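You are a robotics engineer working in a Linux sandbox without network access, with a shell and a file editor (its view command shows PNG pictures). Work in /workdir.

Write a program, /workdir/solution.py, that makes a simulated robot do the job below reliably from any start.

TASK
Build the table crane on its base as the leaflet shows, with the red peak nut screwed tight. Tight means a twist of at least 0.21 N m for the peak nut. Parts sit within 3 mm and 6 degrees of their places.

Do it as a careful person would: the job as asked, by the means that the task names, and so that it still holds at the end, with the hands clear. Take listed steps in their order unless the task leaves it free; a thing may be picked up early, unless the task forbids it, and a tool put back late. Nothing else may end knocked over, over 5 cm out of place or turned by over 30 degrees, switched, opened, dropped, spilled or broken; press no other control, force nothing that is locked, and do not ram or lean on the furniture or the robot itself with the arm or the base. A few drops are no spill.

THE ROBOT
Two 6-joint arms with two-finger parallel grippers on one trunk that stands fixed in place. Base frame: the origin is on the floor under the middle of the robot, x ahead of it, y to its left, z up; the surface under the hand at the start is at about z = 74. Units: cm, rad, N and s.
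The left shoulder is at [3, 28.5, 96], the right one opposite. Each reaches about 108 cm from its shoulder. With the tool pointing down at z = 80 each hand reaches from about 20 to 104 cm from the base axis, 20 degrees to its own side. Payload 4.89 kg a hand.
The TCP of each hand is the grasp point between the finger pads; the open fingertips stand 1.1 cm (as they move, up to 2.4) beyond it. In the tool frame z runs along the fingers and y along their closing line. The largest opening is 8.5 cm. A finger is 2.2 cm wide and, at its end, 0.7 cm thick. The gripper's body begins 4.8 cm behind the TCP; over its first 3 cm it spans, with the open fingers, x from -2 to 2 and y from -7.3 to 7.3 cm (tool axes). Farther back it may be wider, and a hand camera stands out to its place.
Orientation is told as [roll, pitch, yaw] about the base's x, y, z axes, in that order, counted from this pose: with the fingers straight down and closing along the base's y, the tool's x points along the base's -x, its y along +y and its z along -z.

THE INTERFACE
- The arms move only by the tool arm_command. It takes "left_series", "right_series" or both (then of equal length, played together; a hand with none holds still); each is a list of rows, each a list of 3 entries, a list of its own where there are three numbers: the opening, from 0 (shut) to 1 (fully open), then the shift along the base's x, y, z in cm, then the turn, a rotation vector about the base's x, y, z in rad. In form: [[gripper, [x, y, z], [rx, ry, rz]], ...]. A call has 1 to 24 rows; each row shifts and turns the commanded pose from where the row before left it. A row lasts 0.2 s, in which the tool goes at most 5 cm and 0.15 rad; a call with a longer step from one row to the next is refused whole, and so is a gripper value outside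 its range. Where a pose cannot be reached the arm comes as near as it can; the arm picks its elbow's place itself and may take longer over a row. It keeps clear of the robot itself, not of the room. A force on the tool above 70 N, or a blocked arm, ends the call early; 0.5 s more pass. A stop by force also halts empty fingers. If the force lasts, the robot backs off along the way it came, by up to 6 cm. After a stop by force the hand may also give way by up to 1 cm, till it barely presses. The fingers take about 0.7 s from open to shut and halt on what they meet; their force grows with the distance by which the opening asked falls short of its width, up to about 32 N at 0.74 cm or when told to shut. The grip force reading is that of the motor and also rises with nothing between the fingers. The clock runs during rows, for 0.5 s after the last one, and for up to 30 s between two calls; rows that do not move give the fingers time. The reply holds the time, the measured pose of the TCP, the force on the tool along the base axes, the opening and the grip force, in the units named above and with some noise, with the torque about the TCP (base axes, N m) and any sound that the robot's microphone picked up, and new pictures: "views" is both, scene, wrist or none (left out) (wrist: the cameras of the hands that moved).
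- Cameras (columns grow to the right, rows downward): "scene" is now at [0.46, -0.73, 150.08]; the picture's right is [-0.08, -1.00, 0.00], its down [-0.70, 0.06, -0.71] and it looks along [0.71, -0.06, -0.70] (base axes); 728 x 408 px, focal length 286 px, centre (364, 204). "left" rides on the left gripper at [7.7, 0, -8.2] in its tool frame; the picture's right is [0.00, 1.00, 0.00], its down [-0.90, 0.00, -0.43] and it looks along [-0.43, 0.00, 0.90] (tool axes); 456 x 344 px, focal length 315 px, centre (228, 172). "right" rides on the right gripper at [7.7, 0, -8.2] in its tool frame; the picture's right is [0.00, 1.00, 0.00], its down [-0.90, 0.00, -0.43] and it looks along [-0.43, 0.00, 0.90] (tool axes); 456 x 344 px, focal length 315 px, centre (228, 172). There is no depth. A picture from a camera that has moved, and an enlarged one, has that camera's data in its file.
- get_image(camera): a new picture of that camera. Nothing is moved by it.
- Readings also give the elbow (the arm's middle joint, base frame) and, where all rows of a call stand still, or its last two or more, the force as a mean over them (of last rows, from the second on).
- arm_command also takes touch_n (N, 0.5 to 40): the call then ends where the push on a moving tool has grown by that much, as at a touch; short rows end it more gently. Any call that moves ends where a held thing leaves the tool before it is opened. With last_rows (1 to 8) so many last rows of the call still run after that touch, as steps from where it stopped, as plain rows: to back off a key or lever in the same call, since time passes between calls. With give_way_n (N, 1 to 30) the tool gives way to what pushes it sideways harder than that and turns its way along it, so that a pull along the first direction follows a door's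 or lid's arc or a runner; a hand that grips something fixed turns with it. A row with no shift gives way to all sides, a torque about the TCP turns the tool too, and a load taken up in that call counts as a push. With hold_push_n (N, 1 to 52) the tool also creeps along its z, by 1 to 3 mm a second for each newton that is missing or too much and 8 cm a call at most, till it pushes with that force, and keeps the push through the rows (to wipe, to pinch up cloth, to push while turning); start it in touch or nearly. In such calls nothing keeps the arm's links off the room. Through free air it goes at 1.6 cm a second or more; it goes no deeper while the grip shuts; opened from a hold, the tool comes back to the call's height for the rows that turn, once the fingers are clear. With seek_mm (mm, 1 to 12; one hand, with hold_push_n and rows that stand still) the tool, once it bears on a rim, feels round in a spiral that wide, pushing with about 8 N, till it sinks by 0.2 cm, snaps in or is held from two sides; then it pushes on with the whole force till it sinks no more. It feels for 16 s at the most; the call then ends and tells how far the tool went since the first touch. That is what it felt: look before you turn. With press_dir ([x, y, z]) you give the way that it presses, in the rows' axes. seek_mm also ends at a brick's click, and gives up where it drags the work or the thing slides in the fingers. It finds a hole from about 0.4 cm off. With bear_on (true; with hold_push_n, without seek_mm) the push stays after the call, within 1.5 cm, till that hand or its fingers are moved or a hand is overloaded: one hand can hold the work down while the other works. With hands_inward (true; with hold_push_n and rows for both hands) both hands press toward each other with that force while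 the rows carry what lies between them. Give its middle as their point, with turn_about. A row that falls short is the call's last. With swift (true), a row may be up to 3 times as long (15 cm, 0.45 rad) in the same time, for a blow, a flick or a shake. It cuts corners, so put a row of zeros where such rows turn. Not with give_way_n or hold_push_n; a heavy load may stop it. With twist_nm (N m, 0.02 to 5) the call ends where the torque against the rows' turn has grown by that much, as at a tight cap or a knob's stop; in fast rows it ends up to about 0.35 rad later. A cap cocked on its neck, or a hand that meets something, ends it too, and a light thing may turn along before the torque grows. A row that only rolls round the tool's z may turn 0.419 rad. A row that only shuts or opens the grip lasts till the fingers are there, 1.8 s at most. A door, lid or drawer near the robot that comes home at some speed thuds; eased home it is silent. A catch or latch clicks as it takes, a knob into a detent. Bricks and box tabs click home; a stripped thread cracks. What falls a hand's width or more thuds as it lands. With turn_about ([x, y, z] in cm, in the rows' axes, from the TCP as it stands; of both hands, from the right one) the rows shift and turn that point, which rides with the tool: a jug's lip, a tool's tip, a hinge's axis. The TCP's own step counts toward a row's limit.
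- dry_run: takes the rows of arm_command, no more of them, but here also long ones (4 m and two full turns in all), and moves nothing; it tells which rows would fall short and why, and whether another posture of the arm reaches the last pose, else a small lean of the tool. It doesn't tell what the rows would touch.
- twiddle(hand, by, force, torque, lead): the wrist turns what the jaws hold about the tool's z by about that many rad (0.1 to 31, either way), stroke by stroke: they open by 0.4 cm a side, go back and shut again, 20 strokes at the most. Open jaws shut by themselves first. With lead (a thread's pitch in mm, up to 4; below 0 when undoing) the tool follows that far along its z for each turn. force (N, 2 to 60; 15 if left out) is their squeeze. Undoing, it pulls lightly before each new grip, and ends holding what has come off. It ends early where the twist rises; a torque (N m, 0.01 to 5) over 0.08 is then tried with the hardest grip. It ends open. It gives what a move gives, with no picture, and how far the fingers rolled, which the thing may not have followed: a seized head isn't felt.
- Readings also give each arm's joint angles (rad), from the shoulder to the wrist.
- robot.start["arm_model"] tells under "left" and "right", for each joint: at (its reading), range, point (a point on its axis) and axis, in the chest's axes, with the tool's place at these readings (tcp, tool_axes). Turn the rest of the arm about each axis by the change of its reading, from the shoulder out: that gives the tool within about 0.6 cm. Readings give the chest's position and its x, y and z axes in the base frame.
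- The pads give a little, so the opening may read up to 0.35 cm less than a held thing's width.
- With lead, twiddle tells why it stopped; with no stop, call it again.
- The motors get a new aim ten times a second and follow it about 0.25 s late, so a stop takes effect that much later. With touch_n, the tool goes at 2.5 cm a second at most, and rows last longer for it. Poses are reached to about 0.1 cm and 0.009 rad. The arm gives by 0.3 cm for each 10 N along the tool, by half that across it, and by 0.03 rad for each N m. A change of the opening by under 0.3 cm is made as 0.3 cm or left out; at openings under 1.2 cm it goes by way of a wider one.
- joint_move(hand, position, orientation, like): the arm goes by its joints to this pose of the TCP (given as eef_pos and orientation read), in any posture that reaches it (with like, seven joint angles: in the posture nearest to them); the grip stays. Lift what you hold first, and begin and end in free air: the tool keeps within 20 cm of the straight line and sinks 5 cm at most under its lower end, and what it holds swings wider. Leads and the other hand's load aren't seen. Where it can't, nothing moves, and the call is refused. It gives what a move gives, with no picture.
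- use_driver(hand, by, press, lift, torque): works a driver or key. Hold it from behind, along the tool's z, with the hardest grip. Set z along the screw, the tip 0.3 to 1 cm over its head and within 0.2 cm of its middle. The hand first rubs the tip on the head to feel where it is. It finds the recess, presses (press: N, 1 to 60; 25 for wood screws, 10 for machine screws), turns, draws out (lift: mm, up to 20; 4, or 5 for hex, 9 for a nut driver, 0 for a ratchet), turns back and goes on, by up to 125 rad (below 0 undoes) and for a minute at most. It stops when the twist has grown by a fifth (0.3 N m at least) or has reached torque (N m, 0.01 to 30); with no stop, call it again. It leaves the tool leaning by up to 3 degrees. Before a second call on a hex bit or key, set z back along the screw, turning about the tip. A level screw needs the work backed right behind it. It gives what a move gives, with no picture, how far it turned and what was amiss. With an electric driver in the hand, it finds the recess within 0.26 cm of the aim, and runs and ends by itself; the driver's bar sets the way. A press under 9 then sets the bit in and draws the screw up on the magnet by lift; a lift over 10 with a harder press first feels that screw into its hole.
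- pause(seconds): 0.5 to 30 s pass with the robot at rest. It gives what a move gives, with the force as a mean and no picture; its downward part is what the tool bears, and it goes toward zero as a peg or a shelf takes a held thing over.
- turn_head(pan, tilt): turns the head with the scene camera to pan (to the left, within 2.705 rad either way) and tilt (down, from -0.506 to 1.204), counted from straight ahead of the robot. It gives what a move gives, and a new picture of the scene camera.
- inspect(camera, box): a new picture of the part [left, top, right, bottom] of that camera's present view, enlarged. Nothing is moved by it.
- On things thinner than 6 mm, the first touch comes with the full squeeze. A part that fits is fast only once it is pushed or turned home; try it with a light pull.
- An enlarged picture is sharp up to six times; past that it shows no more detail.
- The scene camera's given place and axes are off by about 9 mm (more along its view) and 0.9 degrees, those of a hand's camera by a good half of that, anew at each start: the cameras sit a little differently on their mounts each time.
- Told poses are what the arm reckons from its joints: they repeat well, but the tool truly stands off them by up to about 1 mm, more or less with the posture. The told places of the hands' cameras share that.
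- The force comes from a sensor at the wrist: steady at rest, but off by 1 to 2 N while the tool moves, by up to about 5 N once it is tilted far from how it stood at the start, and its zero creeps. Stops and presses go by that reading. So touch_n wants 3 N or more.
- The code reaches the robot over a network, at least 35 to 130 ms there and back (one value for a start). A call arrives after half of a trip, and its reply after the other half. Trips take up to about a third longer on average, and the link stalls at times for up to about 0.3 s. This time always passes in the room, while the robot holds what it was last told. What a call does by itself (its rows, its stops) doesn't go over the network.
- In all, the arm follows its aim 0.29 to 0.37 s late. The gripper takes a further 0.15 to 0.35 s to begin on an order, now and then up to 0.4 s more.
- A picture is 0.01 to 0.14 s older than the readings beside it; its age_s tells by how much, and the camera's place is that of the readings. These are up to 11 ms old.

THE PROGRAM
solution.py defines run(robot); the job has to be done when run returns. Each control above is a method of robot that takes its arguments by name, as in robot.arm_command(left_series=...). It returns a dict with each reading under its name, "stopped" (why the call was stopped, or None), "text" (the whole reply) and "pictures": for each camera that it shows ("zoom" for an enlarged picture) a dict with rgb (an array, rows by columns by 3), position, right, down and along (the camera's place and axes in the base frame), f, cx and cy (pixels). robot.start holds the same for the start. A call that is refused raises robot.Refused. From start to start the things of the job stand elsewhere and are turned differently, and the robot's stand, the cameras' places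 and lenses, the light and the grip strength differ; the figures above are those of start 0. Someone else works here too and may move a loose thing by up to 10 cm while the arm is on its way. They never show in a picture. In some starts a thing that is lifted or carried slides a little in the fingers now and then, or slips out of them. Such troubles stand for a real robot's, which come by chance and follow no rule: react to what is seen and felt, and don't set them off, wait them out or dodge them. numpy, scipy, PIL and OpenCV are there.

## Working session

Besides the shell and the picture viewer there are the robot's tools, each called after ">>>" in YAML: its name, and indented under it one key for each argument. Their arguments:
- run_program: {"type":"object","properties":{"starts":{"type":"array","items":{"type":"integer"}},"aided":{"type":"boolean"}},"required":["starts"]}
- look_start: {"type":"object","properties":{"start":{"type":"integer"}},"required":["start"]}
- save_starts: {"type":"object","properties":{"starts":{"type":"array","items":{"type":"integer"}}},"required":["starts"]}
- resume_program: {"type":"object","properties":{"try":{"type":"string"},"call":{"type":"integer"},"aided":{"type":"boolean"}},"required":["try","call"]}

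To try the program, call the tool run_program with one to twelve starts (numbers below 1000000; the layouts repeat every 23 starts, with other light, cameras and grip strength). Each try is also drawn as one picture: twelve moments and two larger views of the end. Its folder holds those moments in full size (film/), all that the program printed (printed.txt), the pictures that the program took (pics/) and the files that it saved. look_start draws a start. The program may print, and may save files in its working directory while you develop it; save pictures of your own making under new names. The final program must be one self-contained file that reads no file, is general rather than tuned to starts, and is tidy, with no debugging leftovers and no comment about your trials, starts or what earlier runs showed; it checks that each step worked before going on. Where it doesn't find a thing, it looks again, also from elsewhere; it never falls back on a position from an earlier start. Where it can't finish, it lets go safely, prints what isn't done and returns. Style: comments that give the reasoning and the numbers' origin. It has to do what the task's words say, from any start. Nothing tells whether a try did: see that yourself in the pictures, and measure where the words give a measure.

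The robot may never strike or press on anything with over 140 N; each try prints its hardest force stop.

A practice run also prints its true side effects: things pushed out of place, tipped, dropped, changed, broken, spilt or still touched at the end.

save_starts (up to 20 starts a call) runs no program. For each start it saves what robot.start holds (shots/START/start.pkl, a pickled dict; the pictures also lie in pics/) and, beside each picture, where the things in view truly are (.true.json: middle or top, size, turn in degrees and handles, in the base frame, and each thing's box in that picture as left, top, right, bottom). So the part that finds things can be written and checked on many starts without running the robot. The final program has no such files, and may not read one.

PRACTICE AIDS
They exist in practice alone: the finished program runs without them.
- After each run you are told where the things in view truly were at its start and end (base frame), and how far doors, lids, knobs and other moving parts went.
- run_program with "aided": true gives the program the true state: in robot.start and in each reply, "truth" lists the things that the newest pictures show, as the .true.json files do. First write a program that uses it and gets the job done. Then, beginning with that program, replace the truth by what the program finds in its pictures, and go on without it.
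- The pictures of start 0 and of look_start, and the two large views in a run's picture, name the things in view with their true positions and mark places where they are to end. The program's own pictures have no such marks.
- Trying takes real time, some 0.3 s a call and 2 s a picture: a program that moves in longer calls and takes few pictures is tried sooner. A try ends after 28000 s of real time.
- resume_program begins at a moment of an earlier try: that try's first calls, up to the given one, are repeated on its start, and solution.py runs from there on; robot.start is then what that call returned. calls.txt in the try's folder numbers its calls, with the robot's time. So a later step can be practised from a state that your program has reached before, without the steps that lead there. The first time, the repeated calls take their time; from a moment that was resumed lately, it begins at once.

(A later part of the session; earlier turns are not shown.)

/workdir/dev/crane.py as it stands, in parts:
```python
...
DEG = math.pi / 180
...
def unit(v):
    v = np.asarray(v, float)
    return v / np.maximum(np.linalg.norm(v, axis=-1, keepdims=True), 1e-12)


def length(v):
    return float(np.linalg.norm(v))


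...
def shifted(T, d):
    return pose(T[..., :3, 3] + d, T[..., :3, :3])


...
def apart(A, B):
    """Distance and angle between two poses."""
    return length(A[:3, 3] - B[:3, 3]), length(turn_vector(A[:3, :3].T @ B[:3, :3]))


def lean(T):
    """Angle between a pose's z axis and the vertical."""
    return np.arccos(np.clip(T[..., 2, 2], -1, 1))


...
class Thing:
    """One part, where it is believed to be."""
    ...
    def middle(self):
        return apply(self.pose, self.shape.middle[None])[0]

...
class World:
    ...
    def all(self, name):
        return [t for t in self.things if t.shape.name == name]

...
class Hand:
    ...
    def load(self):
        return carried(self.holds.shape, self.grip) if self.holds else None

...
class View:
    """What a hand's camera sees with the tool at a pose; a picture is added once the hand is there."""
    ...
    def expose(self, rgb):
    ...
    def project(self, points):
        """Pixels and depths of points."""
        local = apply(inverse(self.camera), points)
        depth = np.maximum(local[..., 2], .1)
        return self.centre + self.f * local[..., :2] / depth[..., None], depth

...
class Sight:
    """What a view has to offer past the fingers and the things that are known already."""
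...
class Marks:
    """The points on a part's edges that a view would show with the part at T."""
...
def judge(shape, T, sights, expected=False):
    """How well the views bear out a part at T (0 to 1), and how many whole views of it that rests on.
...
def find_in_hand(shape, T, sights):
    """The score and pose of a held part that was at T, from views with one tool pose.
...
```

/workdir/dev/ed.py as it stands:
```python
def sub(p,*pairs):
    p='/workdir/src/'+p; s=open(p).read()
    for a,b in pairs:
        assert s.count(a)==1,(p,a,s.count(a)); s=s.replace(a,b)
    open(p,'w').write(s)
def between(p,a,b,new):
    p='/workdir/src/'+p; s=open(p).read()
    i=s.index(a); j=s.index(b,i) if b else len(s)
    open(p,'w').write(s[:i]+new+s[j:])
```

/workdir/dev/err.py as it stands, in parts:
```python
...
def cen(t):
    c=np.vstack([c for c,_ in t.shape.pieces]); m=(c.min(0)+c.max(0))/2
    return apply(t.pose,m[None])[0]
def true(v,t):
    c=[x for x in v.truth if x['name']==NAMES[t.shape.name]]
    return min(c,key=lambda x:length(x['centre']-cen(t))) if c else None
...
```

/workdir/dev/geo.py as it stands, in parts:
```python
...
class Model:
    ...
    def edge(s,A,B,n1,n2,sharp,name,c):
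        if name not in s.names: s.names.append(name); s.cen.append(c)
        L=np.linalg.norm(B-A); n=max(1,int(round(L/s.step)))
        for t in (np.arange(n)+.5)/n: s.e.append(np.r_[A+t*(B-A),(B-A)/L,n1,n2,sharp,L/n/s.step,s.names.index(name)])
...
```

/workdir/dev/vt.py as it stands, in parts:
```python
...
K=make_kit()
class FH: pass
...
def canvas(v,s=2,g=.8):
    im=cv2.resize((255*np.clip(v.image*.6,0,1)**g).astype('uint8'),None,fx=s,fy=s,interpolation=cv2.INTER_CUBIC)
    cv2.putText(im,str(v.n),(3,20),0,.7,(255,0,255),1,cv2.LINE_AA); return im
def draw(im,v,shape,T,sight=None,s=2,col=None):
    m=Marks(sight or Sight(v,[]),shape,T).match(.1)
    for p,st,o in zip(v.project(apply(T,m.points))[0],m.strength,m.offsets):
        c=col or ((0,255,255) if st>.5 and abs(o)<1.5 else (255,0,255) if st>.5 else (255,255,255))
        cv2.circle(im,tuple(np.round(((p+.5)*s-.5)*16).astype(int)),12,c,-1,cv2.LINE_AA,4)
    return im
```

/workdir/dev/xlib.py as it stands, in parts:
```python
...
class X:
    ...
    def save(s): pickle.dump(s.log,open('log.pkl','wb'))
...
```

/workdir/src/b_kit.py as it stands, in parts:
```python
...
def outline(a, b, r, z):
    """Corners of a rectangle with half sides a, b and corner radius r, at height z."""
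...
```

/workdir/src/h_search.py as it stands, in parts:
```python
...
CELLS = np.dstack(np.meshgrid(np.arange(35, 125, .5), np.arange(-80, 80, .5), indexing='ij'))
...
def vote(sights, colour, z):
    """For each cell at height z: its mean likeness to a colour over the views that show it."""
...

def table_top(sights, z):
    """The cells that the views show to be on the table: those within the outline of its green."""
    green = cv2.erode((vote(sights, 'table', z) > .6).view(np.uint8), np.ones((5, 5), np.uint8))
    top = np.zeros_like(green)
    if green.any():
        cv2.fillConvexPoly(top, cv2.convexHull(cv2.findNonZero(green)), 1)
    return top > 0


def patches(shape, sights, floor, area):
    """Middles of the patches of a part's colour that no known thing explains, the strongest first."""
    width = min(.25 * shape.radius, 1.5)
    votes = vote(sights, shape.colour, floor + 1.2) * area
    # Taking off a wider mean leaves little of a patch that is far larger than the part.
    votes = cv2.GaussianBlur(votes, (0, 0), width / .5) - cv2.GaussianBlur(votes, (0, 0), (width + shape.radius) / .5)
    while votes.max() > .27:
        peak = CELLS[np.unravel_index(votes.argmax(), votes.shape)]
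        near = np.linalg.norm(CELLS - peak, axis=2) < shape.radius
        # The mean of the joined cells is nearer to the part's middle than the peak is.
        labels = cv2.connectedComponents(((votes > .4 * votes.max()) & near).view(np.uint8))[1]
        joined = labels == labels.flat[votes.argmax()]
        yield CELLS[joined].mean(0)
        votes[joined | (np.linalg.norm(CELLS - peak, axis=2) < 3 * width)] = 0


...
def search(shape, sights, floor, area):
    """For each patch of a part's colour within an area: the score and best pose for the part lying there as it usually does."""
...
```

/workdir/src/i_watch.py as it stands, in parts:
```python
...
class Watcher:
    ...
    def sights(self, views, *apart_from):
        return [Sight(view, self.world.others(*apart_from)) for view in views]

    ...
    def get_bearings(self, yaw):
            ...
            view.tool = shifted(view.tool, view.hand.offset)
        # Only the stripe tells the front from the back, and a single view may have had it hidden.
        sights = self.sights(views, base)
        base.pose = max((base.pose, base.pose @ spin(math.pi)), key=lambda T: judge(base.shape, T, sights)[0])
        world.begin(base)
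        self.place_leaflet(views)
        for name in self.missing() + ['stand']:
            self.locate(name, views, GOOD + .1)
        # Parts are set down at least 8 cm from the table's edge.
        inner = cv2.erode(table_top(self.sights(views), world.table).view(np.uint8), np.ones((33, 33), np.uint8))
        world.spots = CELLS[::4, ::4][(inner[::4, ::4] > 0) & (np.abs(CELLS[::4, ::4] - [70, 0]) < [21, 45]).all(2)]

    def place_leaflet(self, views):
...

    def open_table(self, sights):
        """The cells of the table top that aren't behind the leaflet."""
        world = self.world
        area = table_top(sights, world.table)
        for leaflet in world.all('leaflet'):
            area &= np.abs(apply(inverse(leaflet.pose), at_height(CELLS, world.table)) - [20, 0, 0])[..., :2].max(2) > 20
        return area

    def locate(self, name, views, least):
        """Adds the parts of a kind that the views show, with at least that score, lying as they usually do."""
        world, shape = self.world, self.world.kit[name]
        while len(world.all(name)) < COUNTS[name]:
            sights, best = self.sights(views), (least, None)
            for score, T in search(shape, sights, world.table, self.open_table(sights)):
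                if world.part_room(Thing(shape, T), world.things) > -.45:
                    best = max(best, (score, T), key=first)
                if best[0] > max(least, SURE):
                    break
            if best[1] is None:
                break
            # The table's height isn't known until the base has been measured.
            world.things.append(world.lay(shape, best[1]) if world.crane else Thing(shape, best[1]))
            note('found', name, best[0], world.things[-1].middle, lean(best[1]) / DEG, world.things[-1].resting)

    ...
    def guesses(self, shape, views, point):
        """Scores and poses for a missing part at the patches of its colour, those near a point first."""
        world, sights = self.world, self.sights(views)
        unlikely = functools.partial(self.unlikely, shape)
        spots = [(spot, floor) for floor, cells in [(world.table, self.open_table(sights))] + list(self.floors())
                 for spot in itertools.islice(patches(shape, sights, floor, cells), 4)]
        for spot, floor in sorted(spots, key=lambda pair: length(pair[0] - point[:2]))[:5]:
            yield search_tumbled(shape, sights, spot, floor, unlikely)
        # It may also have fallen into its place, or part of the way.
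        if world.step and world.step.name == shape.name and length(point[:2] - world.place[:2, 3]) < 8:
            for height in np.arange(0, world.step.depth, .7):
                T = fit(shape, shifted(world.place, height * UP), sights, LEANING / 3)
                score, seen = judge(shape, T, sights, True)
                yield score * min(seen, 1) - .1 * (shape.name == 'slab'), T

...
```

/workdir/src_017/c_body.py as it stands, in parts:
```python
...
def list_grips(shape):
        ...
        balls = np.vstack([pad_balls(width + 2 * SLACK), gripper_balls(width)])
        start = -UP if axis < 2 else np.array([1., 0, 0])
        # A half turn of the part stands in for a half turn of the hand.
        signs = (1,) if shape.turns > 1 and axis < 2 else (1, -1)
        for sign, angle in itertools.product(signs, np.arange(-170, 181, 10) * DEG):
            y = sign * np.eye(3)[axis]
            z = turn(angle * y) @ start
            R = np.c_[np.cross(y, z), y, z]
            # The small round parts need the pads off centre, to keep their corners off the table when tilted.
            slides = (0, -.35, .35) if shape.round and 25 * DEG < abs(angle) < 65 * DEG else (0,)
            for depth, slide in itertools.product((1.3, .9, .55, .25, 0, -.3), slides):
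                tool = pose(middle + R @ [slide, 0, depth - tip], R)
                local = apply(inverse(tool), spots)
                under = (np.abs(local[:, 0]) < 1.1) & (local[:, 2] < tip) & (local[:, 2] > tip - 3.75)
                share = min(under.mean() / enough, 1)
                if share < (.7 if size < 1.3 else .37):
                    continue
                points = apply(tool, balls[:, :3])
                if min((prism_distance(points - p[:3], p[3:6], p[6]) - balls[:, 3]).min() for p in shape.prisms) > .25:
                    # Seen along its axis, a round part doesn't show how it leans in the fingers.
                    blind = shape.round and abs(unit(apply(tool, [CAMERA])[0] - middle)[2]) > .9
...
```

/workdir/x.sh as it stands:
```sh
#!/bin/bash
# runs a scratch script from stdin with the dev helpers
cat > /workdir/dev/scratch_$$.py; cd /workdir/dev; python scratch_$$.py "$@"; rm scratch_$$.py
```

```bash
cd /workdir/dev; python err.py 020_start12,020_start15,020_start9,020_start14,020_start7,020_start16 counterweight hook; cd ..; for s in 12 15 9; do echo == $s; awk '/move .* counterweight True/{f=1} f' runs/020_start$s/notes.txt | grep -v "built \(base\|slab\|mast\|deck\|nut\|winch\|cab\|hook\|coun\)" | cut -c1-130; done
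```

```text
020_start12
292 hook tilt 40 true-believed [-0.03  0.02  0.09] 0 jib [-0.1   0.09  0.04] 0 deck [-0.01  0.13  0.  ] 0
294 hook tilt 40 true-believed [-0.03  0.01  0.02] 1 jib [-0.2   0.09 -0.06] 3 deck [-0.11  0.14  0.1 ] 3
296 hook tilt 40 true-believed [-0.03 -0.06  0.03] 1 jib [-0.1   0.09  0.04] 0 deck [-0.01  0.13  0.  ] 0
313 counterweight tilt 0 true-believed [-0.02 -0.02 -0.07] 0 jib [-0.06 -0.03  0.  ] 0 deck [ 0.01 -0.13  0.  ] 0
315 counterweight tilt 1 true-believed [ 0.03 -0.02 -0.04] 1 jib [-0.06 -0.03  0.  ] 0 deck [ 0.01 -0.13  0.  ] 0
331 counterweight tilt 0 true-believed [-0.02 -0.06  0.02] 0 jib [-0.15 -0.01  0.2 ] 2 deck [-0.09 -0.13  0.1 ] 2
333 counterweight tilt 0 true-believed [-0.05 -0.1   0.07] 1 jib [-0.15 -0.01  0.5 ] 5 deck [ 0.01 -0.13  0.3 ] 5
342 counterweight tilt 0 true-believed [-0.05 -0.09  0.05] 1 jib [-0.46 -0.22  1.09] 11 deck [-0.1  -0.23  0.5 ] 11
351 counterweight tilt 0 true-believed [-0.02 -0.03  0.04] 1 jib [-0.15 -0.02  0.02] 0 deck [ 0.01 -0.23  0.1 ] 0
353 counterweight tilt 0 true-believed [-0.04 -0.02  0.03] 1 jib [-0.05 -0.02  0.02] 0 deck [ 0.11 -0.24  0.  ] 0
020_start15
291 hook tilt 39 true-believed [ 0.04 -0.01  0.08] 1 jib [0.02 0.03 0.03] 0 deck [ 0.05  0.09 -0.01] 0
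293 hook tilt 40 true-believed [-0.01 -0.07  0.04] 0 jib [0.02 0.03 0.03] 0 deck [ 0.05  0.09 -0.01] 0
310 counterweight tilt 0 true-believed [0.15 0.03 0.02] 1 jib [ 0.1  -0.03  0.02] 0 deck [0.05 0.09 0.09] 0
319 counterweight tilt 0 true-believed [ 0.08 -0.04  0.07] 1 jib [-0.1  -0.09  0.31] 3 deck [-0.06 -0.    0.09] 3
328 counterweight tilt 0 true-believed [0.13 0.03 0.07] 0 jib [0.09 0.06 0.01] 0 deck [ 0.14 -0.03 -0.01] 0
330 counterweight tilt 0 true-believed [0.09 0.03 0.06] 0 jib [-0.02 -0.03  0.01] 0 deck [ 0.04 -0.01 -0.01] 0
346 counterweight tilt 1 true-believed [ 0.11 -0.04  0.12] 0 jib [ 0.11 -0.01 -0.  ] 0 deck [ 0.04 -0.01 -0.01] 0
348 counterweight tilt 1 true-believed [ 0.07 -0.04  0.08] 0 jib [ 0.11 -0.01 -0.  ] 0 deck [ 0.14 -0.02 -0.01] 0
020_start9
348 hook tilt 40 true-believed [-0.02 -0.01  0.05] 1 deck [-0.03 -0.05 -0.01] 0 jib [-0.04 -0.07  0.08] 0
350 hook tilt 40 true-believed [ 0.04 -0.06  0.04] 1 deck [-0.03 -0.05  0.09] 3 jib [-0.14 -0.04 -0.02] 3
352 hook tilt 40 true-believed [-0.03 -0.04  0.  ] 1 deck [ 0.06 -0.08 -0.01] 0 jib [-0.04 -0.07  0.08] 0
371 counterweight tilt 1 true-believed [-0.04 -0.04  0.08] 1 deck [ 0.06 -0.08 -0.01] 0 jib [-0.    0.02  0.05] 0
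373 counterweight tilt 1 true-believed [-0.01  0.04  0.1 ] 0 deck [ 0.06 -0.08 -0.01] 0 jib [-0.    0.02  0.05] 0
394 counterweight tilt 30 true-believed [ 0.03 -0.14 -0.28] 1 deck [-0.06  0.08  0.19] 4 jib [-0.12  0.06  0.49] 4
403 counterweight tilt 30 true-believed [ 0.03 -0.13 -0.18] 1 deck [0.13 0.01 0.09] 1 jib [0.04 0.03 0.07] 1
412 counterweight tilt 30 true-believed [ 0.   -0.12 -0.2 ] 1 deck [ 0.03  0.05 -0.01] 0 jib [-0.06  0.07  0.07] 0
414 counterweight tilt 30 true-believed [-0.01 -0.1  -0.27] 1 deck [0.03 0.05 0.09] 0 jib [-0.06  0.07  0.07] 0
020_start14
377 hook tilt 40 true-believed [-0.05  0.07  0.04] 1 jib [-0.05  0.    0.03] 0 deck [ 0.02  0.1  -0.01] 0
379 hook tilt 40 true-believed [0.02 0.03 0.02] 1 jib [-0.14 -0.1  -0.07] 3 deck [-0.08 -0.    0.19] 3
381 hook tilt 40 true-believed [-0.03  0.03 -0.01] 1 jib [-0.04 -0.1  -0.07] 3 deck [0.02 0.   0.19] 3
390 hook tilt 40 true-believed [-0.05  0.09  0.03] 1 jib [-0.17 -0.08 -0.08] 2 deck [-0.08 -0.    0.09] 2
399 hook tilt 40 true-believed [-0.02  0.   -0.02] 1 jib [-0.08 -0.1   0.02] 0 deck [ 0.02  0.   -0.01] 0
401 hook tilt 40 true-believed [0.   0.07 0.06] 1 jib [-0.18 -0.1   0.02] 0 deck [-0.08 -0.    0.09] 0
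417 counterweight tilt 10 true-believed [-0.02  0.05  0.1 ] 0 jib [0.03 0.09 0.03] 0 deck [ 0.02  0.   -0.01] 0
419 counterweight tilt 10 true-believed [-0.01  0.06  0.07] 0 jib [0.03 0.09 0.03] 0 deck [ 0.02  0.   -0.01] 0
435 counterweight tilt 10 true-believed [0.11 0.02 0.05] 1 jib [ 0.03 -0.01  0.02] 0 deck [ 0.02  0.   -0.01] 0
437 counterweight tilt 10 true-believed [0.09 0.04 0.07] 1 jib [ 0.03 -0.01  0.02] 0 deck [ 0.02  0.   -0.01] 0
020_start7
269 hook tilt 40 true-believed [0.01 0.04 0.03] 1 jib [-0.1  -0.01  0.01] 0 deck [ 0.01  0.02 -0.01] 0
271 hook tilt 40 true-believed [-0.06 -0.04  0.05] 1 jib [-0.2  -0.01 -0.09] 3 deck [0.01 0.02 0.09] 3
273 hook tilt 40 true-believed [-0.01 -0.02  0.05] 1 jib [0.   0.09 0.01] 0 deck [ 0.11  0.02 -0.01] 0
291 counterweight tilt 1 true-believed [ 0.01  0.08 -0.03] 1 jib [-0.03 -0.04 -0.  ] 0 deck [-0.11 -0.02 -0.01] 0
293 counterweight tilt 1 true-believed [ 0.02  0.06 -0.1 ] 1 jib [-0.03 -0.04 -0.  ] 0 deck [-0.11 -0.02 -0.01] 0
309 counterweight tilt 1 true-believed [ 0.03  0.02 -0.03] 0 jib [-0.04  0.05 -0.04] 0 deck [-0.11 -0.02 -0.01] 0
311 counterweight tilt 1 true-believed [-0.01  0.05 -0.02] 0 jib [-0.04 -0.05 -0.04] 0 deck [-0.11 -0.12 -0.01] 0
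020_start16
293 hook tilt 30 true-believed [ 0.01 -0.06  0.02] 0 jib [-0.02 -0.25 -0.01] 0 deck [ 0.05 -0.01 -0.08] 0
295 hook tilt 30 true-believed [ 0.   -0.09 -0.02] 0 jib [-0.02 -0.25 -0.01] 0 deck [ 0.05 -0.01  0.02] 0
313 counterweight tilt 0 true-believed [-0.04  0.02 -0.08] 0 jib [ 0.   -0.11 -0.05] 0 deck [ 0.05 -0.01  0.02] 0
315 counterweight tilt 0 true-believed [-0.04  0.02 -0.06] 1 jib [-0.1  -0.1  -0.05] 0 deck [-0.07 -0.1  -0.08] 0
331 counterweight tilt 0 true-believed [ 0.02  0.03 -0.02] 0 jib [-0.06 -0.12 -0.04] 0 deck [ 0.05 -0.01 -0.08] 0
333 counterweight tilt 0 true-believed [ 0.06  0.01 -0.02] 1 jib [ 0.04 -0.14 -0.04] 0 deck [ 0.05 -0.01 -0.08] 0
== 12
301   764 1562 move left counterweight True 0.26 0.00 0.00 
304   772 1572 refit counterweight 0.90 [0.08 0.01]
305   775 1576 at pick None [0.01 0.06 -0.02]
306   777 1577 gap 2.81 2.80
308   782 1585 built jib 0.88 0.34 [0.13 -0.04 -0.03] [-0.12 -0.70 0.23]
308   782 1586 in hand counterweight 0.85 [0.00 0.07 -0.01] [-0.01 -0.11 -0.00] 2.81
310   783 1589 built jib 0.88 0.63 [-0.00 -0.01 -0.01] [-0.19 -0.00 -0.06]
310   783 1590 in hand counterweight 0.88 [0.00 -0.01 -0.03] [-0.01 -0.11 -0.02] 2.81
311   785 1592 above [0.01 0.03 1.56]
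313   788 1601 gauge 0.76 0.71 [-0.02 0.00 0.01]
313   788 1601 ease 0.45 None [-0.00 0.02 0.45] [0.40 -0.90 0.40]
315   791 1614 gauge 0.76 0.71 [0.03 0.02 -0.00]
315   791 1614 ease 0.15 None [-0.03 0.04 0.12] [1.00 0.30 1.10]
320   798 1628 built jib 0.86 1.01 [-0.09 -0.00 0.01] [-0.01 0.43 0.12]
320   798 1628 rival 0.87 0.82 6.21
320   798 1628 seated counterweight 0.87 1.41 [0.03 0.03 -0.01] [0.13 0.09 0.05]
320   798 1629 move left counterweight True 0.41 0.00 0.00 
322   802 1634 refit counterweight 0.90 [0.15 0.01]
323   806 1637 at pick None [0.04 -0.00 0.02]
324   807 1639 gap 2.81 2.80
326   810 1646 built jib 0.89 0.31 [0.09 -0.04 -0.01] [-0.11 -0.39 -0.05]
326   810 1646 in hand counterweight 0.84 [0.00 0.04 -0.02] [-0.01 -0.02 0.01] 2.81
328   812 1651 built jib 0.86 0.50 [-0.01 0.02 0.00] [0.14 0.04 0.04]
328   812 1652 in hand counterweight 0.87 [0.00 0.01 0.01] [-0.04 -0.07 0.02] 2.81
329   814 1656 above [0.02 -0.03 1.47]
331   817 1669 gauge 0.71 0.69 [0.08 -0.01 -0.18]
331   817 1669 ease 0.45 None [0.05 0.00 0.56] [0.80 0.20 2.00]
333   820 1684 gauge 0.71 0.62 [0.06 0.05 -0.55]
333   820 1684 ease 0.15 None [-0.03 -0.02 0.11] [1.10 1.10 1.70]
337   826 1704 built jib 0.89 0.31 [0.08 -0.01 0.01] [-0.10 0.02 0.39]
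337   826 1704 in hand counterweight 0.85 [0.00 -0.01 -0.00] [0.02 -0.00 -0.01] 2.81
339   828 1711 built jib 0.77 0.51 [0.01 0.00 -0.00] [0.04 -0.13 0.01]
339   828 1711 in hand counterweight 0.86 [0.00 0.01 -0.00] [-0.05 -0.01 0.02] 2.81
340   830 1718 above [-0.00 -0.01 1.51]
342   832 1735 gauge 0.45 0.45 [0.37 -0.00 -1.10]
342   832 1735 ease 0.45 None [0.05 0.01 0.55] [1.60 1.90 3.20]
346   839 1762 built jib 0.90 0.32 [0.02 -0.07 -0.01] [0.11 0.10 -0.72]
346   839 1762 in hand counterweight 0.84 [0.00 -0.00 -0.00] [0.02 -0.02 -0.03] 2.81
348   841 1766 built jib 0.86 0.51 [-0.04 0.01 0.01] [0.27 0.42 -0.00]
348   841 1767 in hand counterweight 0.87 [0.00 0.01 0.01] [-0.03 -0.04 -0.00] 2.81
349   842 1770 above [-0.01 -0.06 1.48]
351   845 1778 gauge 0.71 0.70 [0.11 -0.01 -0.15]
351   845 1778 ease 0.45 None [0.03 0.03 0.45] [1.10 -0.10 0.70]
353   848 1792 gauge 0.71 0.68 [0.02 0.05 -0.07]
353   848 1792 ease 0.15 None [-0.07 0.03 0.16] [0.20 -1.00 0.20]
358   855 1807 built jib 0.78 0.81 [-0.06 0.01 -0.01] [0.18 0.07 0.15]
358   855 1807 rival 0.88 0.85 7.51
358   855 1807 seated counterweight 0.88 1.41 [-0.04 -0.07 -0.02] [-0.36 0.21 -0.43]
362   861 1814 built jib 0.78 1.34 [-0.12 -0.03 -0.02] [0.37 -0.22 0.07]
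362   861 1815 twist 0.11 [0.02 -0.09 20.08] [0.82 -0.06 0.11]
362   861 1815 !! The crane is built and its nut is tight.
== 15
298   780 1625 move left counterweight True 0.27 0.00 0.25 
300   786 1632 refit counterweight 0.86 [0.03 0.01]
301   790 1636 at pick None [-0.03 0.01 -0.00]
302   791 1638 gap 2.81 2.80
305   798 1651 built jib 0.88 0.34 [0.09 -0.02 -0.04] [-0.18 -0.68 0.43]
305   798 1651 in hand counterweight 0.89 [0.00 0.02 0.06] [-0.08 -0.04 0.06] 2.81
307   800 1655 built jib 0.87 0.65 [-0.01 -0.00 -0.02] [-0.07 0.09 -0.07]
307   800 1655 in hand counterweight 0.89 [-0.00 0.00 -0.03] [0.03 0.08 -0.05] 2.81
308   802 1659 above [-0.01 -0.02 1.48]
310   804 1668 gauge 0.65 0.64 [-0.04 0.06 0.02]
310   804 1668 ease 0.45 stopped in row 10 (left hand): the force on the  [-0.05 -0.00 0.71] [0.10 -1.00 0.30]
314   810 1684 built jib 0.88 0.34 [0.02 0.00 -0.00] [-0.17 -0.14 0.40]
314   810 1684 in hand counterweight 0.90 [0.00 0.01 0.03] [-0.09 -0.02 0.07] 2.81
316   812 1688 built jib 0.88 0.68 [-0.03 -0.03 0.01] [-0.34 0.19 -0.24]
316   812 1689 in hand counterweight 0.89 [-0.00 -0.01 -0.03] [0.01 0.08 -0.04] 2.81
317   814 1691 above [0.06 0.04 1.55]
319   816 1702 gauge 0.68 0.68 [0.12 -0.02 -0.38]
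319   816 1702 ease 0.45 None [-0.03 -0.02 0.55] [0.00 -0.30 2.20]
323   822 1720 built jib 0.89 0.35 [0.03 -0.03 -0.00] [-0.27 -0.05 -0.27]
323   822 1721 in hand counterweight 0.91 [0.00 0.00 0.02] [-0.07 -0.03 0.05] 2.81
325   824 1724 built jib 0.88 0.68 [-0.01 -0.03 0.01] [-0.25 0.19 -0.18]
325   824 1724 in hand counterweight 0.90 [-0.00 -0.00 -0.03] [0.01 0.07 -0.04] 2.81
326   826 1727 above [-0.04 0.08 1.50]
328   829 1737 gauge 0.71 0.64 [0.03 0.01 -0.01]
328   829 1737 ease 0.45 None [0.03 -0.07 0.42] [0.10 -0.90 0.40]
330   832 1749 gauge 0.71 0.57 [0.06 0.00 -0.07]
330   832 1749 ease 0.15 None [0.04 0.00 0.13] [0.40 -1.50 0.90]
335   839 1762 built jib 0.81 1.03 [-0.07 0.00 0.03] [-0.21 0.30 0.12]
335   839 1762 rival 0.88 0.83 6.77
335   839 1762 seated counterweight 0.88 1.39 [-0.01 0.04 -0.03] [-0.13 -0.42 -0.15]
335   839 1762 move left counterweight True 0.45 0.00 0.00 
337   844 1768 refit counterweight 0.90 [0.12 0.06]
338   847 1773 at pick None [-0.00 -0.01 0.03]
339   849 1776 gap 2.81 2.80
341   853 1783 built jib 0.83 0.27 [0.02 -0.03 -0.01] [0.08 -0.19 -0.16]
341   853 1783 in hand counterweight 0.85 [0.00 0.01 0.05] [-0.06 -0.07 0.04] 2.81
343   855 1788 built jib 0.82 0.44 [0.02 -0.00 -0.01] [-0.09 -0.14 -0.10]
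343   855 1788 in hand counterweight 0.90 [0.00 0.00 -0.02] [-0.01 0.00 -0.08] 2.81
344   856 1792 above [-0.02 -0.01 1.47]
346   859 1797 gauge 0.66 0.65 [0.04 -0.02 0.02]
346   859 1797 ease 0.45 None [0.00 0.05 0.47] [0.20 -0.60 0.70]
348   862 1805 gauge 0.66 0.61 [-0.08 -0.01 0.03]
348   862 1805 ease 0.15 None [-0.02 -0.09 0.21] [-0.20 0.00 0.40]
353   870 1823 built jib 0.73 0.84 [-0.04 0.03 0.02] [-0.10 0.53 0.33]
353   870 1823 rival 0.90 0.84 6.29
353   870 1823 seated counterweight 0.90 1.40 [0.05 0.01 -0.04] [-0.40 0.04 -0.29]
357   875 1832 built jib 0.74 1.30 [-0.01 0.06 -0.04] [2.41 -0.33 0.05]
357   875 1832 twist -0.25 [-0.01 0.06 20.09] [1.33 -0.20 -0.25]
357   875 1832 !! The crane is built and its nut is tight.
== 9
358   918 1799 move left counterweight True 0.27 0.00 0.00 
361   927 1808 refit counterweight 0.80 [0.02 0.01]
362   931 1812 at pick None [0.01 0.01 0.05]
363   932 1815 gap 2.81 2.80
366   941 1831 built jib 0.74 0.30 [-0.01 -0.07 -0.02] [-1.16 -0.33 0.12]
366   941 1832 in hand counterweight 0.71 [0.00 -0.01 0.05] [0.01 -0.06 -0.01] 2.81
368   943 1835 built jib 0.72 0.59 [0.00 0.01 -0.00] [-0.44 0.05 0.07]
368   943 1835 in hand counterweight 0.60 [0.00 0.01 -0.00] [-0.02 -0.08 0.02] 2.81
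369   944 1838 above [0.06 0.01 1.49]
371   947 1845 gauge 0.83 0.76 [0.01 -0.01 0.00]
371   947 1845 ease 0.45 None [-0.06 0.02 0.42] [0.80 0.10 -1.10]
373   950 1854 gauge 0.83 0.76 [-0.01 0.04 0.01]
373   950 1854 ease 0.15 None [0.03 0.02 0.20] [0.60 -0.30 -0.90]
378   957 1866 built jib 0.70 0.68 [-0.01 -0.02 -0.02] [1.04 0.38 0.08]
378   957 1866 rival 0.83 0.82 0.94
378   957 1866 seated counterweight 0.83 1.40 [0.01 -0.02 0.01] [0.47 0.20 -0.80]
378   957 1867 move left counterweight True 1.14 30.00 30.00 
380   964 1875 refit counterweight 0.85 [0.03 0.02]
381   967 1878 at pick None [-0.01 -0.04 0.02]
382   969 1880 gap 2.81 2.80
385   977 1896 built jib 0.83 0.19 [0.03 -0.02 0.00] [0.14 -0.20 -0.11]
385   977 1897 in hand counterweight 0.90 [0.17 0.12 -0.29] [0.05 0.02 0.00] 2.81
387   980 1902 in hand counterweight 0.90 [0.15 0.12 -0.26] [0.05 -0.07 0.01] 2.81
389   982 1908 built jib 0.75 0.29 [0.02 -0.01 0.01] [-0.02 0.13 0.01]
389   982 1909 in hand counterweight 0.89 [-0.02 -0.04 0.11] [-0.19 -9.17 -0.10] 2.81
391   985 1916 in hand counterweight 0.81 [-0.01 -0.00 0.02] [-0.00 -0.09 0.06] 2.81
392   988 1921 above [0.02 0.03 1.49]
394   991 1932 gauge 0.72 0.75 [0.05 -0.00 -0.42]
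394   991 1932 ease 0.45 None [-0.02 -0.06 0.50] [0.80 -2.90 -0.90]
398   997 1951 built jib 0.78 0.18 [0.08 -0.01 0.00] [-0.03 -0.04 0.89]
398   997 1951 in hand counterweight 0.89 [-0.01 -0.00 0.01] [-0.01 0.06 0.02] 2.81
400   999 1955 built jib 0.71 0.29 [0.07 -0.01 0.01] [-0.05 -0.19 1.01]
400   999 1956 in hand counterweight 0.77 [-0.01 -0.00 0.01] [-0.03 -0.02 0.06] 2.81
401  1001 1959 above [0.02 -0.03 1.56]
403  1003 1968 gauge 0.70 0.72 [-0.07 0.01 -0.02]
403  1003 1968 ease 0.45 stopped in row 8 (left hand): the force on the t [0.00 -0.02 0.92] [0.70 -2.10 -1.20]
407  1010 1984 built jib 0.83 0.17 [0.10 -0.02 0.01] [0.17 0.26 0.03]
407  1010 1984 in hand counterweight 0.89 [-0.00 -0.00 0.00] [-0.02 0.07 0.03] 2.81
409  1012 1989 built jib 0.83 0.17 [0.10 -0.02 0.01] [0.29 0.05 0.04]
409  1012 1989 in hand counterweight 0.86 [0.00 0.00 -0.00] [0.03 -0.12 -0.01] 2.81
410  1013 1992 above [0.02 0.08 1.45]
412  1016 2003 gauge 0.77 0.72 [0.18 0.05 0.00]
412  1016 2003 ease 0.45 None [0.00 -0.01 0.44] [0.30 -0.50 -2.10]
414  1019 2016 gauge 0.77 0.74 [0.12 0.01 -0.06]
414  1019 2016 ease 0.15 None [0.03 -0.04 0.21] [0.60 -2.00 -0.70]
420  1028 2039 built jib 0.77 0.68 [0.05 -0.04 -0.01] [-0.62 0.13 0.21]
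420  1028 2039 rival 0.84 0.73 7.90
420  1028 2039 seated counterweight 0.84 1.47 [0.03 -0.01 -0.01] [-0.02 -0.32 -0.37]
424  1036 2051 built jib 0.72 1.11 [-0.00 0.04 -0.00] [0.99 -0.49 0.80]
424  1036 2051 twist 1.70 [-0.05 -0.08 20.05] [0.03 -0.20 1.70]
426  1039 2056 built jib 0.81 0.57 [-0.01 -0.00 0.02] [0.34 0.42 -0.14]
427  1042 2060 at pick None [-0.00 -0.05 0.09]
429  1045 2071 turned None
435  1054 2086 built jib 0.73 1.16 [-0.03 0.01 -0.01] [-0.73 -0.43 0.42]
435  1054 2087 twist 0.28 [-0.09 -0.07 20.05] [-0.36 -0.21 0.28]
435  1054 2087 !! The crane is built and its nut is tight.
```

```bash
cd /workdir; python - <<'EOF'
import sys; sys.path.insert(0,'/workdir/dev')
from ed import *
sub('c_body.py',("""            # The small round parts need the pads off centre, to keep their corners off the table when tilted.
            slides = (0, -.35, .35) if shape.round and 25 * DEG < abs(angle) < 65 * DEG else (0,)
""","""            # The small round parts need the pads off centre, to keep their corners off the table when tilted.
            # So does a counterweight, as centred pads would pass within 0.1 cm of the other one.
            slides = (0, -.35, .35) if shape.round and 25 * DEG < abs(angle) < 65 * DEG else (0,)
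            slides = (-.4, .4) if shape.name == 'counterweight' and axis == 1 else slides
"""))
between('h_search.py','def table_top(','def patches(','''def table_inset(sights, z):
    """For each cell, how far it lies inside the outline of the table's green; negative outside."""
    green = cv2.erode((vote(sights, 'table', z) > .6).view(np.uint8), np.ones((5, 5), np.uint8))
    top = np.zeros_like(green)
    if green.any():
        cv2.fillConvexPoly(top, cv2.convexHull(cv2.findNonZero(green)), 1)
    # Along with the specks, the erosion took 1 cm off the outline.
    return 1 + .5 * (cv2.distanceTransform(top, cv2.DIST_L2, 5) - cv2.distanceTransform(1 - top, cv2.DIST_L2, 5))


''')
sub('i_watch.py',("""        # Parts are set down at least 8 cm from the table's edge.
        inner = cv2.erode(table_top(self.sights(views), world.table).view(np.uint8), np.ones((33, 33), np.uint8))
        world.spots = CELLS[::4, ::4][(inner[::4, ::4] > 0) & (np.abs(CELLS[::4, ::4] - [70, 0]) < [21, 45]).all(2)]
""","""        # Parts are set down at least 9 cm from the table's edge.
        inner = (table_inset(self.sights(views), world.table) > 9) & (np.abs(CELLS - [70, 0]) < [21, 45]).all(2)
        world.spots = CELLS[::4, ::4][inner[::4, ::4]]
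"""),
("""    def open_table(self, sights):
        \"\"\"The cells of the table top that aren't behind the leaflet.\"\"\"
        world = self.world
        area = table_top(sights, world.table)
""","""    def open_table(self, shape, sights):
        \"\"\"The cells in front of the leaflet where a part may show.  It may overhang the edge, but the floor could pass for a grey one.\"\"\"
        world = self.world
        area = table_inset(sights, world.table) > (-2.5 if shape.colour in ('orange', 'red', 'yellow', 'blue') else .5)
"""),
("search(shape, sights, world.table, self.open_table(sights))","search(shape, sights, world.table, self.open_table(shape, sights))"),
("(world.table, self.open_table(sights))","(world.table, self.open_table(shape, sights))"))
EOF
grep -n "table_top\|open_table" src/*.py dev/mock.py dev/harness.py; ./build.sh; ls runs | tr '\n' ' '
cat > dev/hb.py <<'EOF'
"""Development only: in-hand benchmark data."""
from err import *
if __name__=='__main__':
    out=[]
    for run in sys.argv[1:]:
        V=load(run)
        for n,v in V.items():
            if v.held is not None and v.tag in('put_in','put_down','check_grip') and v.truth and true(v,v.held) and v.held.shape.name!='base':
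                x=true(v,v.held); out.append((run,n,v.tag,v.rgb,v.hand.side,v.hand.mount,v.hand.lens,v.hand.white,v.tool,v.gap,v.table,[(t.shape.name,t.pose,t is v.held) for t in v.things],x))
        print(run,len(out),flush=True)
    pickle.dump(out,open('/tmp/hb.pkl','wb'))
EOF
cd dev; python hb.py $(ls ../runs | grep "^0\(17\|20\)" | sed 's/$/\//')
```

```text
src/i_watch.py:305:    def open_table(self, shape, sights):
src/i_watch.py:318:            for score, T in search(shape, sights, world.table, self.open_table(shape, sights)):
src/i_watch.py:351:        spots = [(spot, floor) for floor, cells in [(world.table, self.open_table(shape, sights))] + list(self.floors())
002_start0 003_start0 004_start0 005_start1 006_start19 007_start1 008_start1 009_start24 009_start47 010_start47 011_start10 011_start11 011_start13 011_start18 011_start2 011_start3 011_start5 011_start8 012_start2 013_start2 014_start0 014_start1 014_start10 014_start18 014_start19 014_start2 015_start2 016_start1 016_start10 016_start19 016_start3 016_start5 016_start8 017_start1 017_start10 017_start4 017_start6 018_start6 019_start6 020_start12 020_start14 020_start15 020_start16 020_start7 020_start9 mock_0_1 mock_10_4 mock_2_2 mock_4_0 mock_7_1 mock_9_2 mock_9_3 017_start1/ 37
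017_start10/ 91
017_start4/ 125
017_start6/ 165
020_start12/ 202
020_start14/ 241
020_start15/ 279
020_start16/ 313
020_start7/ 344
020_start9/ 388
```

```bash
cd /workdir/dev; cat > hb2.py <<'EOF'
"""Development only: in-hand benchmark."""
from err import *
import multiprocessing as mp
def views():
    for run,n,tag,rgb,side,mount,lens,white,tool,gap,table,things,x in pickle.load(open('/tmp/hb.pkl','rb')):
        h=FH(); h.side,h.mount,h.lens,h.white=side,mount,lens,white
        v=View(h,tool,gap).expose(rgb); v.run,v.n,v.tag,v.rgb,v.x=run,n,tag,rgb,x
        v.things=[Thing(K[a],b) for a,b,c in things]; v.held=next(t for t,c in zip(v.things,things) if c[2]); yield v
def errs(v,T):
    y=v.tool[:3,1]; A=np.array([unit(np.cross(y,UP)),y,UP]); t=Thing(v.held.shape,T)
    l=lean(T)/DEG; tl=v.x['tilt']
    return A@(v.x['centre']-cen(t)),min(abs(l-tl),abs(180-l-tl))
def job(k):
    out=[]
    for i,v in enumerate(views()):
        if i%2!=k: continue
        s,T=find_in_hand(v.held.shape,v.held.pose,[Sight(v,[t for t in v.things if t is not v.held])])
        out.append((i,v.run,v.n,v.held.shape.name,s,*errs(v,v.held.pose),*errs(v,T),apart(T,v.held.pose)))
    return out
if __name__=='__main__':
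    R=sorted(sum(mp.Pool(2).map(job,(0,1)),[]))
    for i,run,n,name,s,e0,a0,e1,a1,ap in R:
        if max(length(e0),length(e1))>.2 or max(a0,a1)>2.5: print(i,run,n,name,'%.2f'%s,'prior',e0.round(2),'%.0f'%a0,'-> ',e1.round(2),'%.0f'%a1,' BAD'*int(length(e1)>.2 or a1>2.5))
    for name in K:
        E=np.array([r[7] for r in R if r[3]==name])
        if len(E): print(name,len(E),E.mean(0).round(2),E.std(0).round(2))
EOF
time python hb2.py
```

```text
17 017_start1/ 177 jib 0.84 prior [ 0.03  0.06 -0.21] 10 ->  [ 0.04  0.08 -0.02] 5  BAD
18 017_start1/ 179 jib 0.89 prior [ 0.03  0.14 -0.07] 6 ->  [0.04 0.07 0.02] 1 
35 017_start1/ 356 counterweight 0.95 prior [-0.06 -0.   -0.22] 2 ->  [-0.05 -0.02 -0.03] 2 
42 017_start10/ 83 slab 0.93 prior [ 0.09  0.03 -0.31] 0 ->  [ 0.08  0.04 -0.09] 0 
53 017_start10/ 162 jib 0.83 prior [-0.37 -0.15 -0.47] 6 ->  [-0.29 -0.11  0.83] 5  BAD
57 017_start10/ 203 nut 0.70 prior [-0.01 -0.14 -0.03] 6 ->  [-0.01 -0.09  0.04] 5  BAD
62 017_start10/ 253 nut 0.83 prior [ 0.05 -0.06  0.08] 3 ->  [0.05 0.03 0.01] 2 
64 017_start10/ 276 nut 0.86 prior [-0.01 -0.06 -0.01] 3 ->  [ 0.05  0.   -0.12] 1 
65 017_start10/ 286 nut 0.83 prior [ 0.01 -0.03  0.06] 4 ->  [ 0.15 -0.02 -0.14] 2  BAD
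66 017_start10/ 297 nut 0.78 prior [ 0.02 -0.09  0.05] 3 ->  [ 0.02 -0.03  0.06] 3  BAD
73 017_start10/ 393 cab 0.87 prior [ 0.11  0.02 -0.39] 4 ->  [0.11 0.04 0.23] 4  BAD
74 017_start10/ 395 cab 0.85 prior [0.09 0.04 0.24] 5 ->  [0.08 0.04 0.24] 5  BAD
75 017_start10/ 401 cab 0.92 prior [0.11 0.01 0.23] 5 ->  [0.1  0.02 0.17] 5  BAD
76 017_start10/ 403 cab 0.92 prior [0.15 0.09 0.16] 5 ->  [0.14 0.08 0.08] 4  BAD
77 017_start10/ 409 cab 0.92 prior [0.11 0.06 0.11] 5 ->  [0.1  0.06 0.08] 5  BAD
78 017_start10/ 411 cab 0.92 prior [0.1  0.07 0.09] 6 ->  [0.09 0.08 0.08] 6  BAD
79 017_start10/ 417 cab 0.92 prior [ 0.06  0.09 -0.02] 6 ->  [0.06 0.09 0.04] 5  BAD
80 017_start10/ 419 cab 0.93 prior [0.09 0.07 0.13] 5 ->  [0.09 0.07 0.07] 5  BAD
81 017_start10/ 425 cab 0.92 prior [0.09 0.04 0.  ] 5 ->  [0.09 0.03 0.02] 5  BAD
82 017_start10/ 427 cab 0.93 prior [0.12 0.01 0.07] 5 ->  [0.11 0.02 0.07] 5  BAD
83 017_start10/ 441 hook 0.90 prior [ 0.29  0.02 -0.17] 3 ->  [-0.25  0.01 -0.  ] 2  BAD
84 017_start10/ 443 hook 0.90 prior [-0.24 -0.   -0.02] 1 ->  [-0.24 -0.   -0.02] 1  BAD
89 017_start10/ 520 counterweight 0.83 prior [-0.06  0.04 -0.32] 1 ->  [-0.06  0.09  0.1 ] 1 
90 017_start10/ 522 counterweight 0.83 prior [0.04 0.04 0.03] 1 ->  [0.04 0.09 0.34] 1  BAD
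119 017_start4/ 275 hook 0.84 prior [ 0.25 -0.03 -0.01] 0 ->  [ 0.25 -0.05 -0.01] 0  BAD
120 017_start4/ 277 hook 0.85 prior [ 0.23  0.02 -0.06] 1 ->  [ 0.23  0.02 -0.05] 1  BAD
123 017_start4/ 308 counterweight 0.80 prior [ 0.12 -0.03 -0.03] 1 ->  [-0.05 -0.03  1.48] 8  BAD
124 017_start4/ 310 counterweight 0.73 prior [-0.35 -0.02  1.51] 8 ->  [-0.72 -0.06  0.7 ] 6  BAD
143 017_start6/ 170 nut 0.81 prior [ 0.12  0.09 -0.16] 4 ->  [-0.05  0.03 -0.  ] 1 
155 017_start6/ 279 hook 0.84 prior [ 0.2  -0.    0.03] 2 ->  [0.2  0.   0.04] 2  BAD
162 017_start6/ 317 hook 0.92 prior [ 0.02 -0.02 -0.08] 3 ->  [ 0.02 -0.01  0.01] 3  BAD
220 020_start14/ 203 jib 0.86 prior [ 0.17  0.01 -0.17] 3 ->  [-0.04  0.02  0.06] 1 
221 020_start14/ 205 jib 0.86 prior [ 0.2   0.1  -0.25] 3 ->  [-0.06  0.12 -0.  ] 1 
245 020_start15/ 82 slab 0.96 prior [ 0.   -0.1  -0.29] 0 ->  [ 0.01 -0.13  0.08] 0 
246 020_start15/ 84 slab 0.92 prior [ 0.07 -0.11 -0.31] 0 ->  [ 0.08 -0.14  0.08] 0 
248 020_start15/ 97 slab 0.96 prior [ 0.05 -0.12 -0.27] 0 ->  [ 0.06 -0.14  0.04] 0 
249 020_start15/ 99 slab 0.93 prior [ 0.09 -0.04 -0.33] 0 ->  [ 0.09 -0.07  0.  ] 0 
260 020_start15/ 178 jib 0.92 prior [0.17 0.02 0.06] 1 ->  [ 0.16 -0.01  0.12] 0  BAD
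272 020_start15/ 307 counterweight 0.89 prior [ 0.17 -0.04  0.12] 1 ->  [ 0.17 -0.04  0.08] 1 
283 020_start16/ 98 slab 0.95 prior [ 0.1   0.01 -0.49] 0 ->  [ 0.09  0.01 -0.03] 0 
284 020_start16/ 100 slab 0.94 prior [ 0.05 -0.01 -0.55] 0 ->  [ 0.05 -0.02 -0.09] 0 
290 020_start16/ 140 mast 0.86 prior [-0.03  0.01 -0.53] 0 ->  [-0.03 -0.06 -0.03] 1 
291 020_start16/ 142 mast 0.88 prior [-0.03  0.01 -0.49] 0 ->  [-0.04 -0.05  0.  ] 0 
293 020_start16/ 155 mast 0.88 prior [-0.01  0.01 -0.48] 1 ->  [-0.01 -0.04  0.02] 0 
294 020_start16/ 157 mast 0.89 prior [-0.08  0.03 -0.5 ] 1 ->  [-0.08 -0.03 -0.  ] 0 
345 020_start9/ 43 slab 0.95 prior [-0.01  0.01 -0.22] 0 ->  [-0.01  0.01  0.02] 0 
353 020_start9/ 100 mast 0.80 prior [-0.03 -0.01 -0.32] 1 ->  [-0.02  0.02  0.07] 0 
354 020_start9/ 102 mast 0.83 prior [-0.06 -0.01 -0.31] 1 ->  [-0.05  0.03  0.09] 0 
361 020_start9/ 144 deck 0.67 prior [-0.09  0.01  0.19] 0 ->  [-0.09  0.02  0.18] 0  BAD
380 020_start9/ 385 counterweight 0.90 prior [0.05 0.04 0.07] 1 ->  [ 0.05 -0.08 -0.26] 1  BAD
381 020_start9/ 387 counterweight 0.89 prior [0.05 0.03 0.  ] 1 ->  [ 0.04 -0.09 -0.28] 1  BAD
382 020_start9/ 389 counterweight 0.89 prior [ 0.01 -0.08 -0.31] 1 ->  [-0.25 -0.04 -0.08] 8  BAD
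383 020_start9/ 391 counterweight 0.90 prior [ 0.02 -0.1  -0.28] 1 ->  [ 0.02 -0.1  -0.25] 1  BAD
384 020_start9/ 398 counterweight 0.89 prior [ 0.03 -0.16 -0.2 ] 1 ->  [ 0.03 -0.15 -0.19] 1  BAD
385 020_start9/ 400 counterweight 0.77 prior [ 0.09 -0.06 -0.24] 0 ->  [ 0.09 -0.06 -0.23] 0  BAD
386 020_start9/ 407 counterweight 0.89 prior [-0.01 -0.1  -0.25] 0 ->  [-0.01 -0.09 -0.25] 0  BAD
387 020_start9/ 409 counterweight 0.86 prior [ 0.02 -0.1  -0.19] 1 ->  [ 0.02 -0.1  -0.19] 1  BAD
mast 65 [-0.01 -0.    0.02] [0.04 0.06 0.04]
jib 29 [-0.01  0.    0.05] [0.08 0.06 0.16]
deck 20 [-0.02 -0.02  0.07] [0.04 0.05 0.06]
slab 84 [ 0.01 -0.01  0.02] [0.05 0.05 0.05]
cab 31 [0.03 0.01 0.05] [0.07 0.05 0.08]
winch 20 [ 0.01 -0.01  0.03] [0.04 0.04 0.08]
nut 45 [ 0.01 -0.01  0.02] [0.05 0.04 0.06]
hook 40 [ 0.05 -0.    0.01] [0.11 0.05 0.04]
counterweight 54 [-0.   -0.01  0.03] [0.12 0.05 0.25]
real	1m34.263s
user	2m58.674s
sys	0m4.872s
```

```bash
cd /workdir; ./x.sh <<'EOF'
from hb2 import *
ims=[]
for i,v in enumerate(views()):
    if i in(380,381,123,90,73,53):
        S=Sight(v,[t for t in v.things if t is not v.held]); sh=v.held.shape
        s,T=find_in_hand(sh,v.held.pose,[S])
        P=shifted(v.held.pose,v.x['centre']-cen(v.held))
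        print(i,s,judge(sh,v.held.pose,[S],True),judge(sh,P,[S],True),Marks(S,sh,v.held.pose).lengths.sum())
        a=canvas(v,3); draw(a,v,sh,v.held.pose,S,3,(255,0,0)); draw(a,v,sh,T,S,3,(0,255,255))
        p=v.project(v.held.middle[None])[0][0]*3
        ims.append(cv2.getRectSubPix(a,(520,520),(p[0],min(p[1],1032-260))))
from PIL import Image
ims=[ims[k] for k in(4,5,3,2,1,0)]
Image.fromarray(np.vstack([np.hstack(ims[:3]),np.hstack(ims[3:])])).save('/workdir/pics/o.png')
EOF
```

```text
53 0.8340164792331333 (0.5256221111836804, np.float64(0.32521920030271806)) (0.517200246096493, np.float64(0.36264883466529535)) 1047.2883359224732
73 0.8709856667176606 (0.6499528620260063, np.float64(0.7465384569968624)) (0.7315816139150576, np.float64(0.6272753839266796)) 265.49971607714224
90 0.8300670044224343 (0.6298954616423164, np.float64(0.5468245736527277)) (0.3343153161768309, np.float64(0.5304971961512122)) 183.94077526338236
123 0.7973634561856194 (0.5032148277581211, np.float64(0.5411080434953818)) (0.6318424694041106, np.float64(0.509131895287757)) 193.0598508164815
380 0.9007338775819848 (0.6825924698659896, np.float64(0.5911373105829133)) (0.8964928082679803, np.float64(0.5854703923973337)) 201.22068787691427
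381 0.8943139080888317 (0.6327809663256114, np.float64(0.5911373105829133)) (0.875673749390772, np.float64(0.586700388527032)) 201.22068787695136
```

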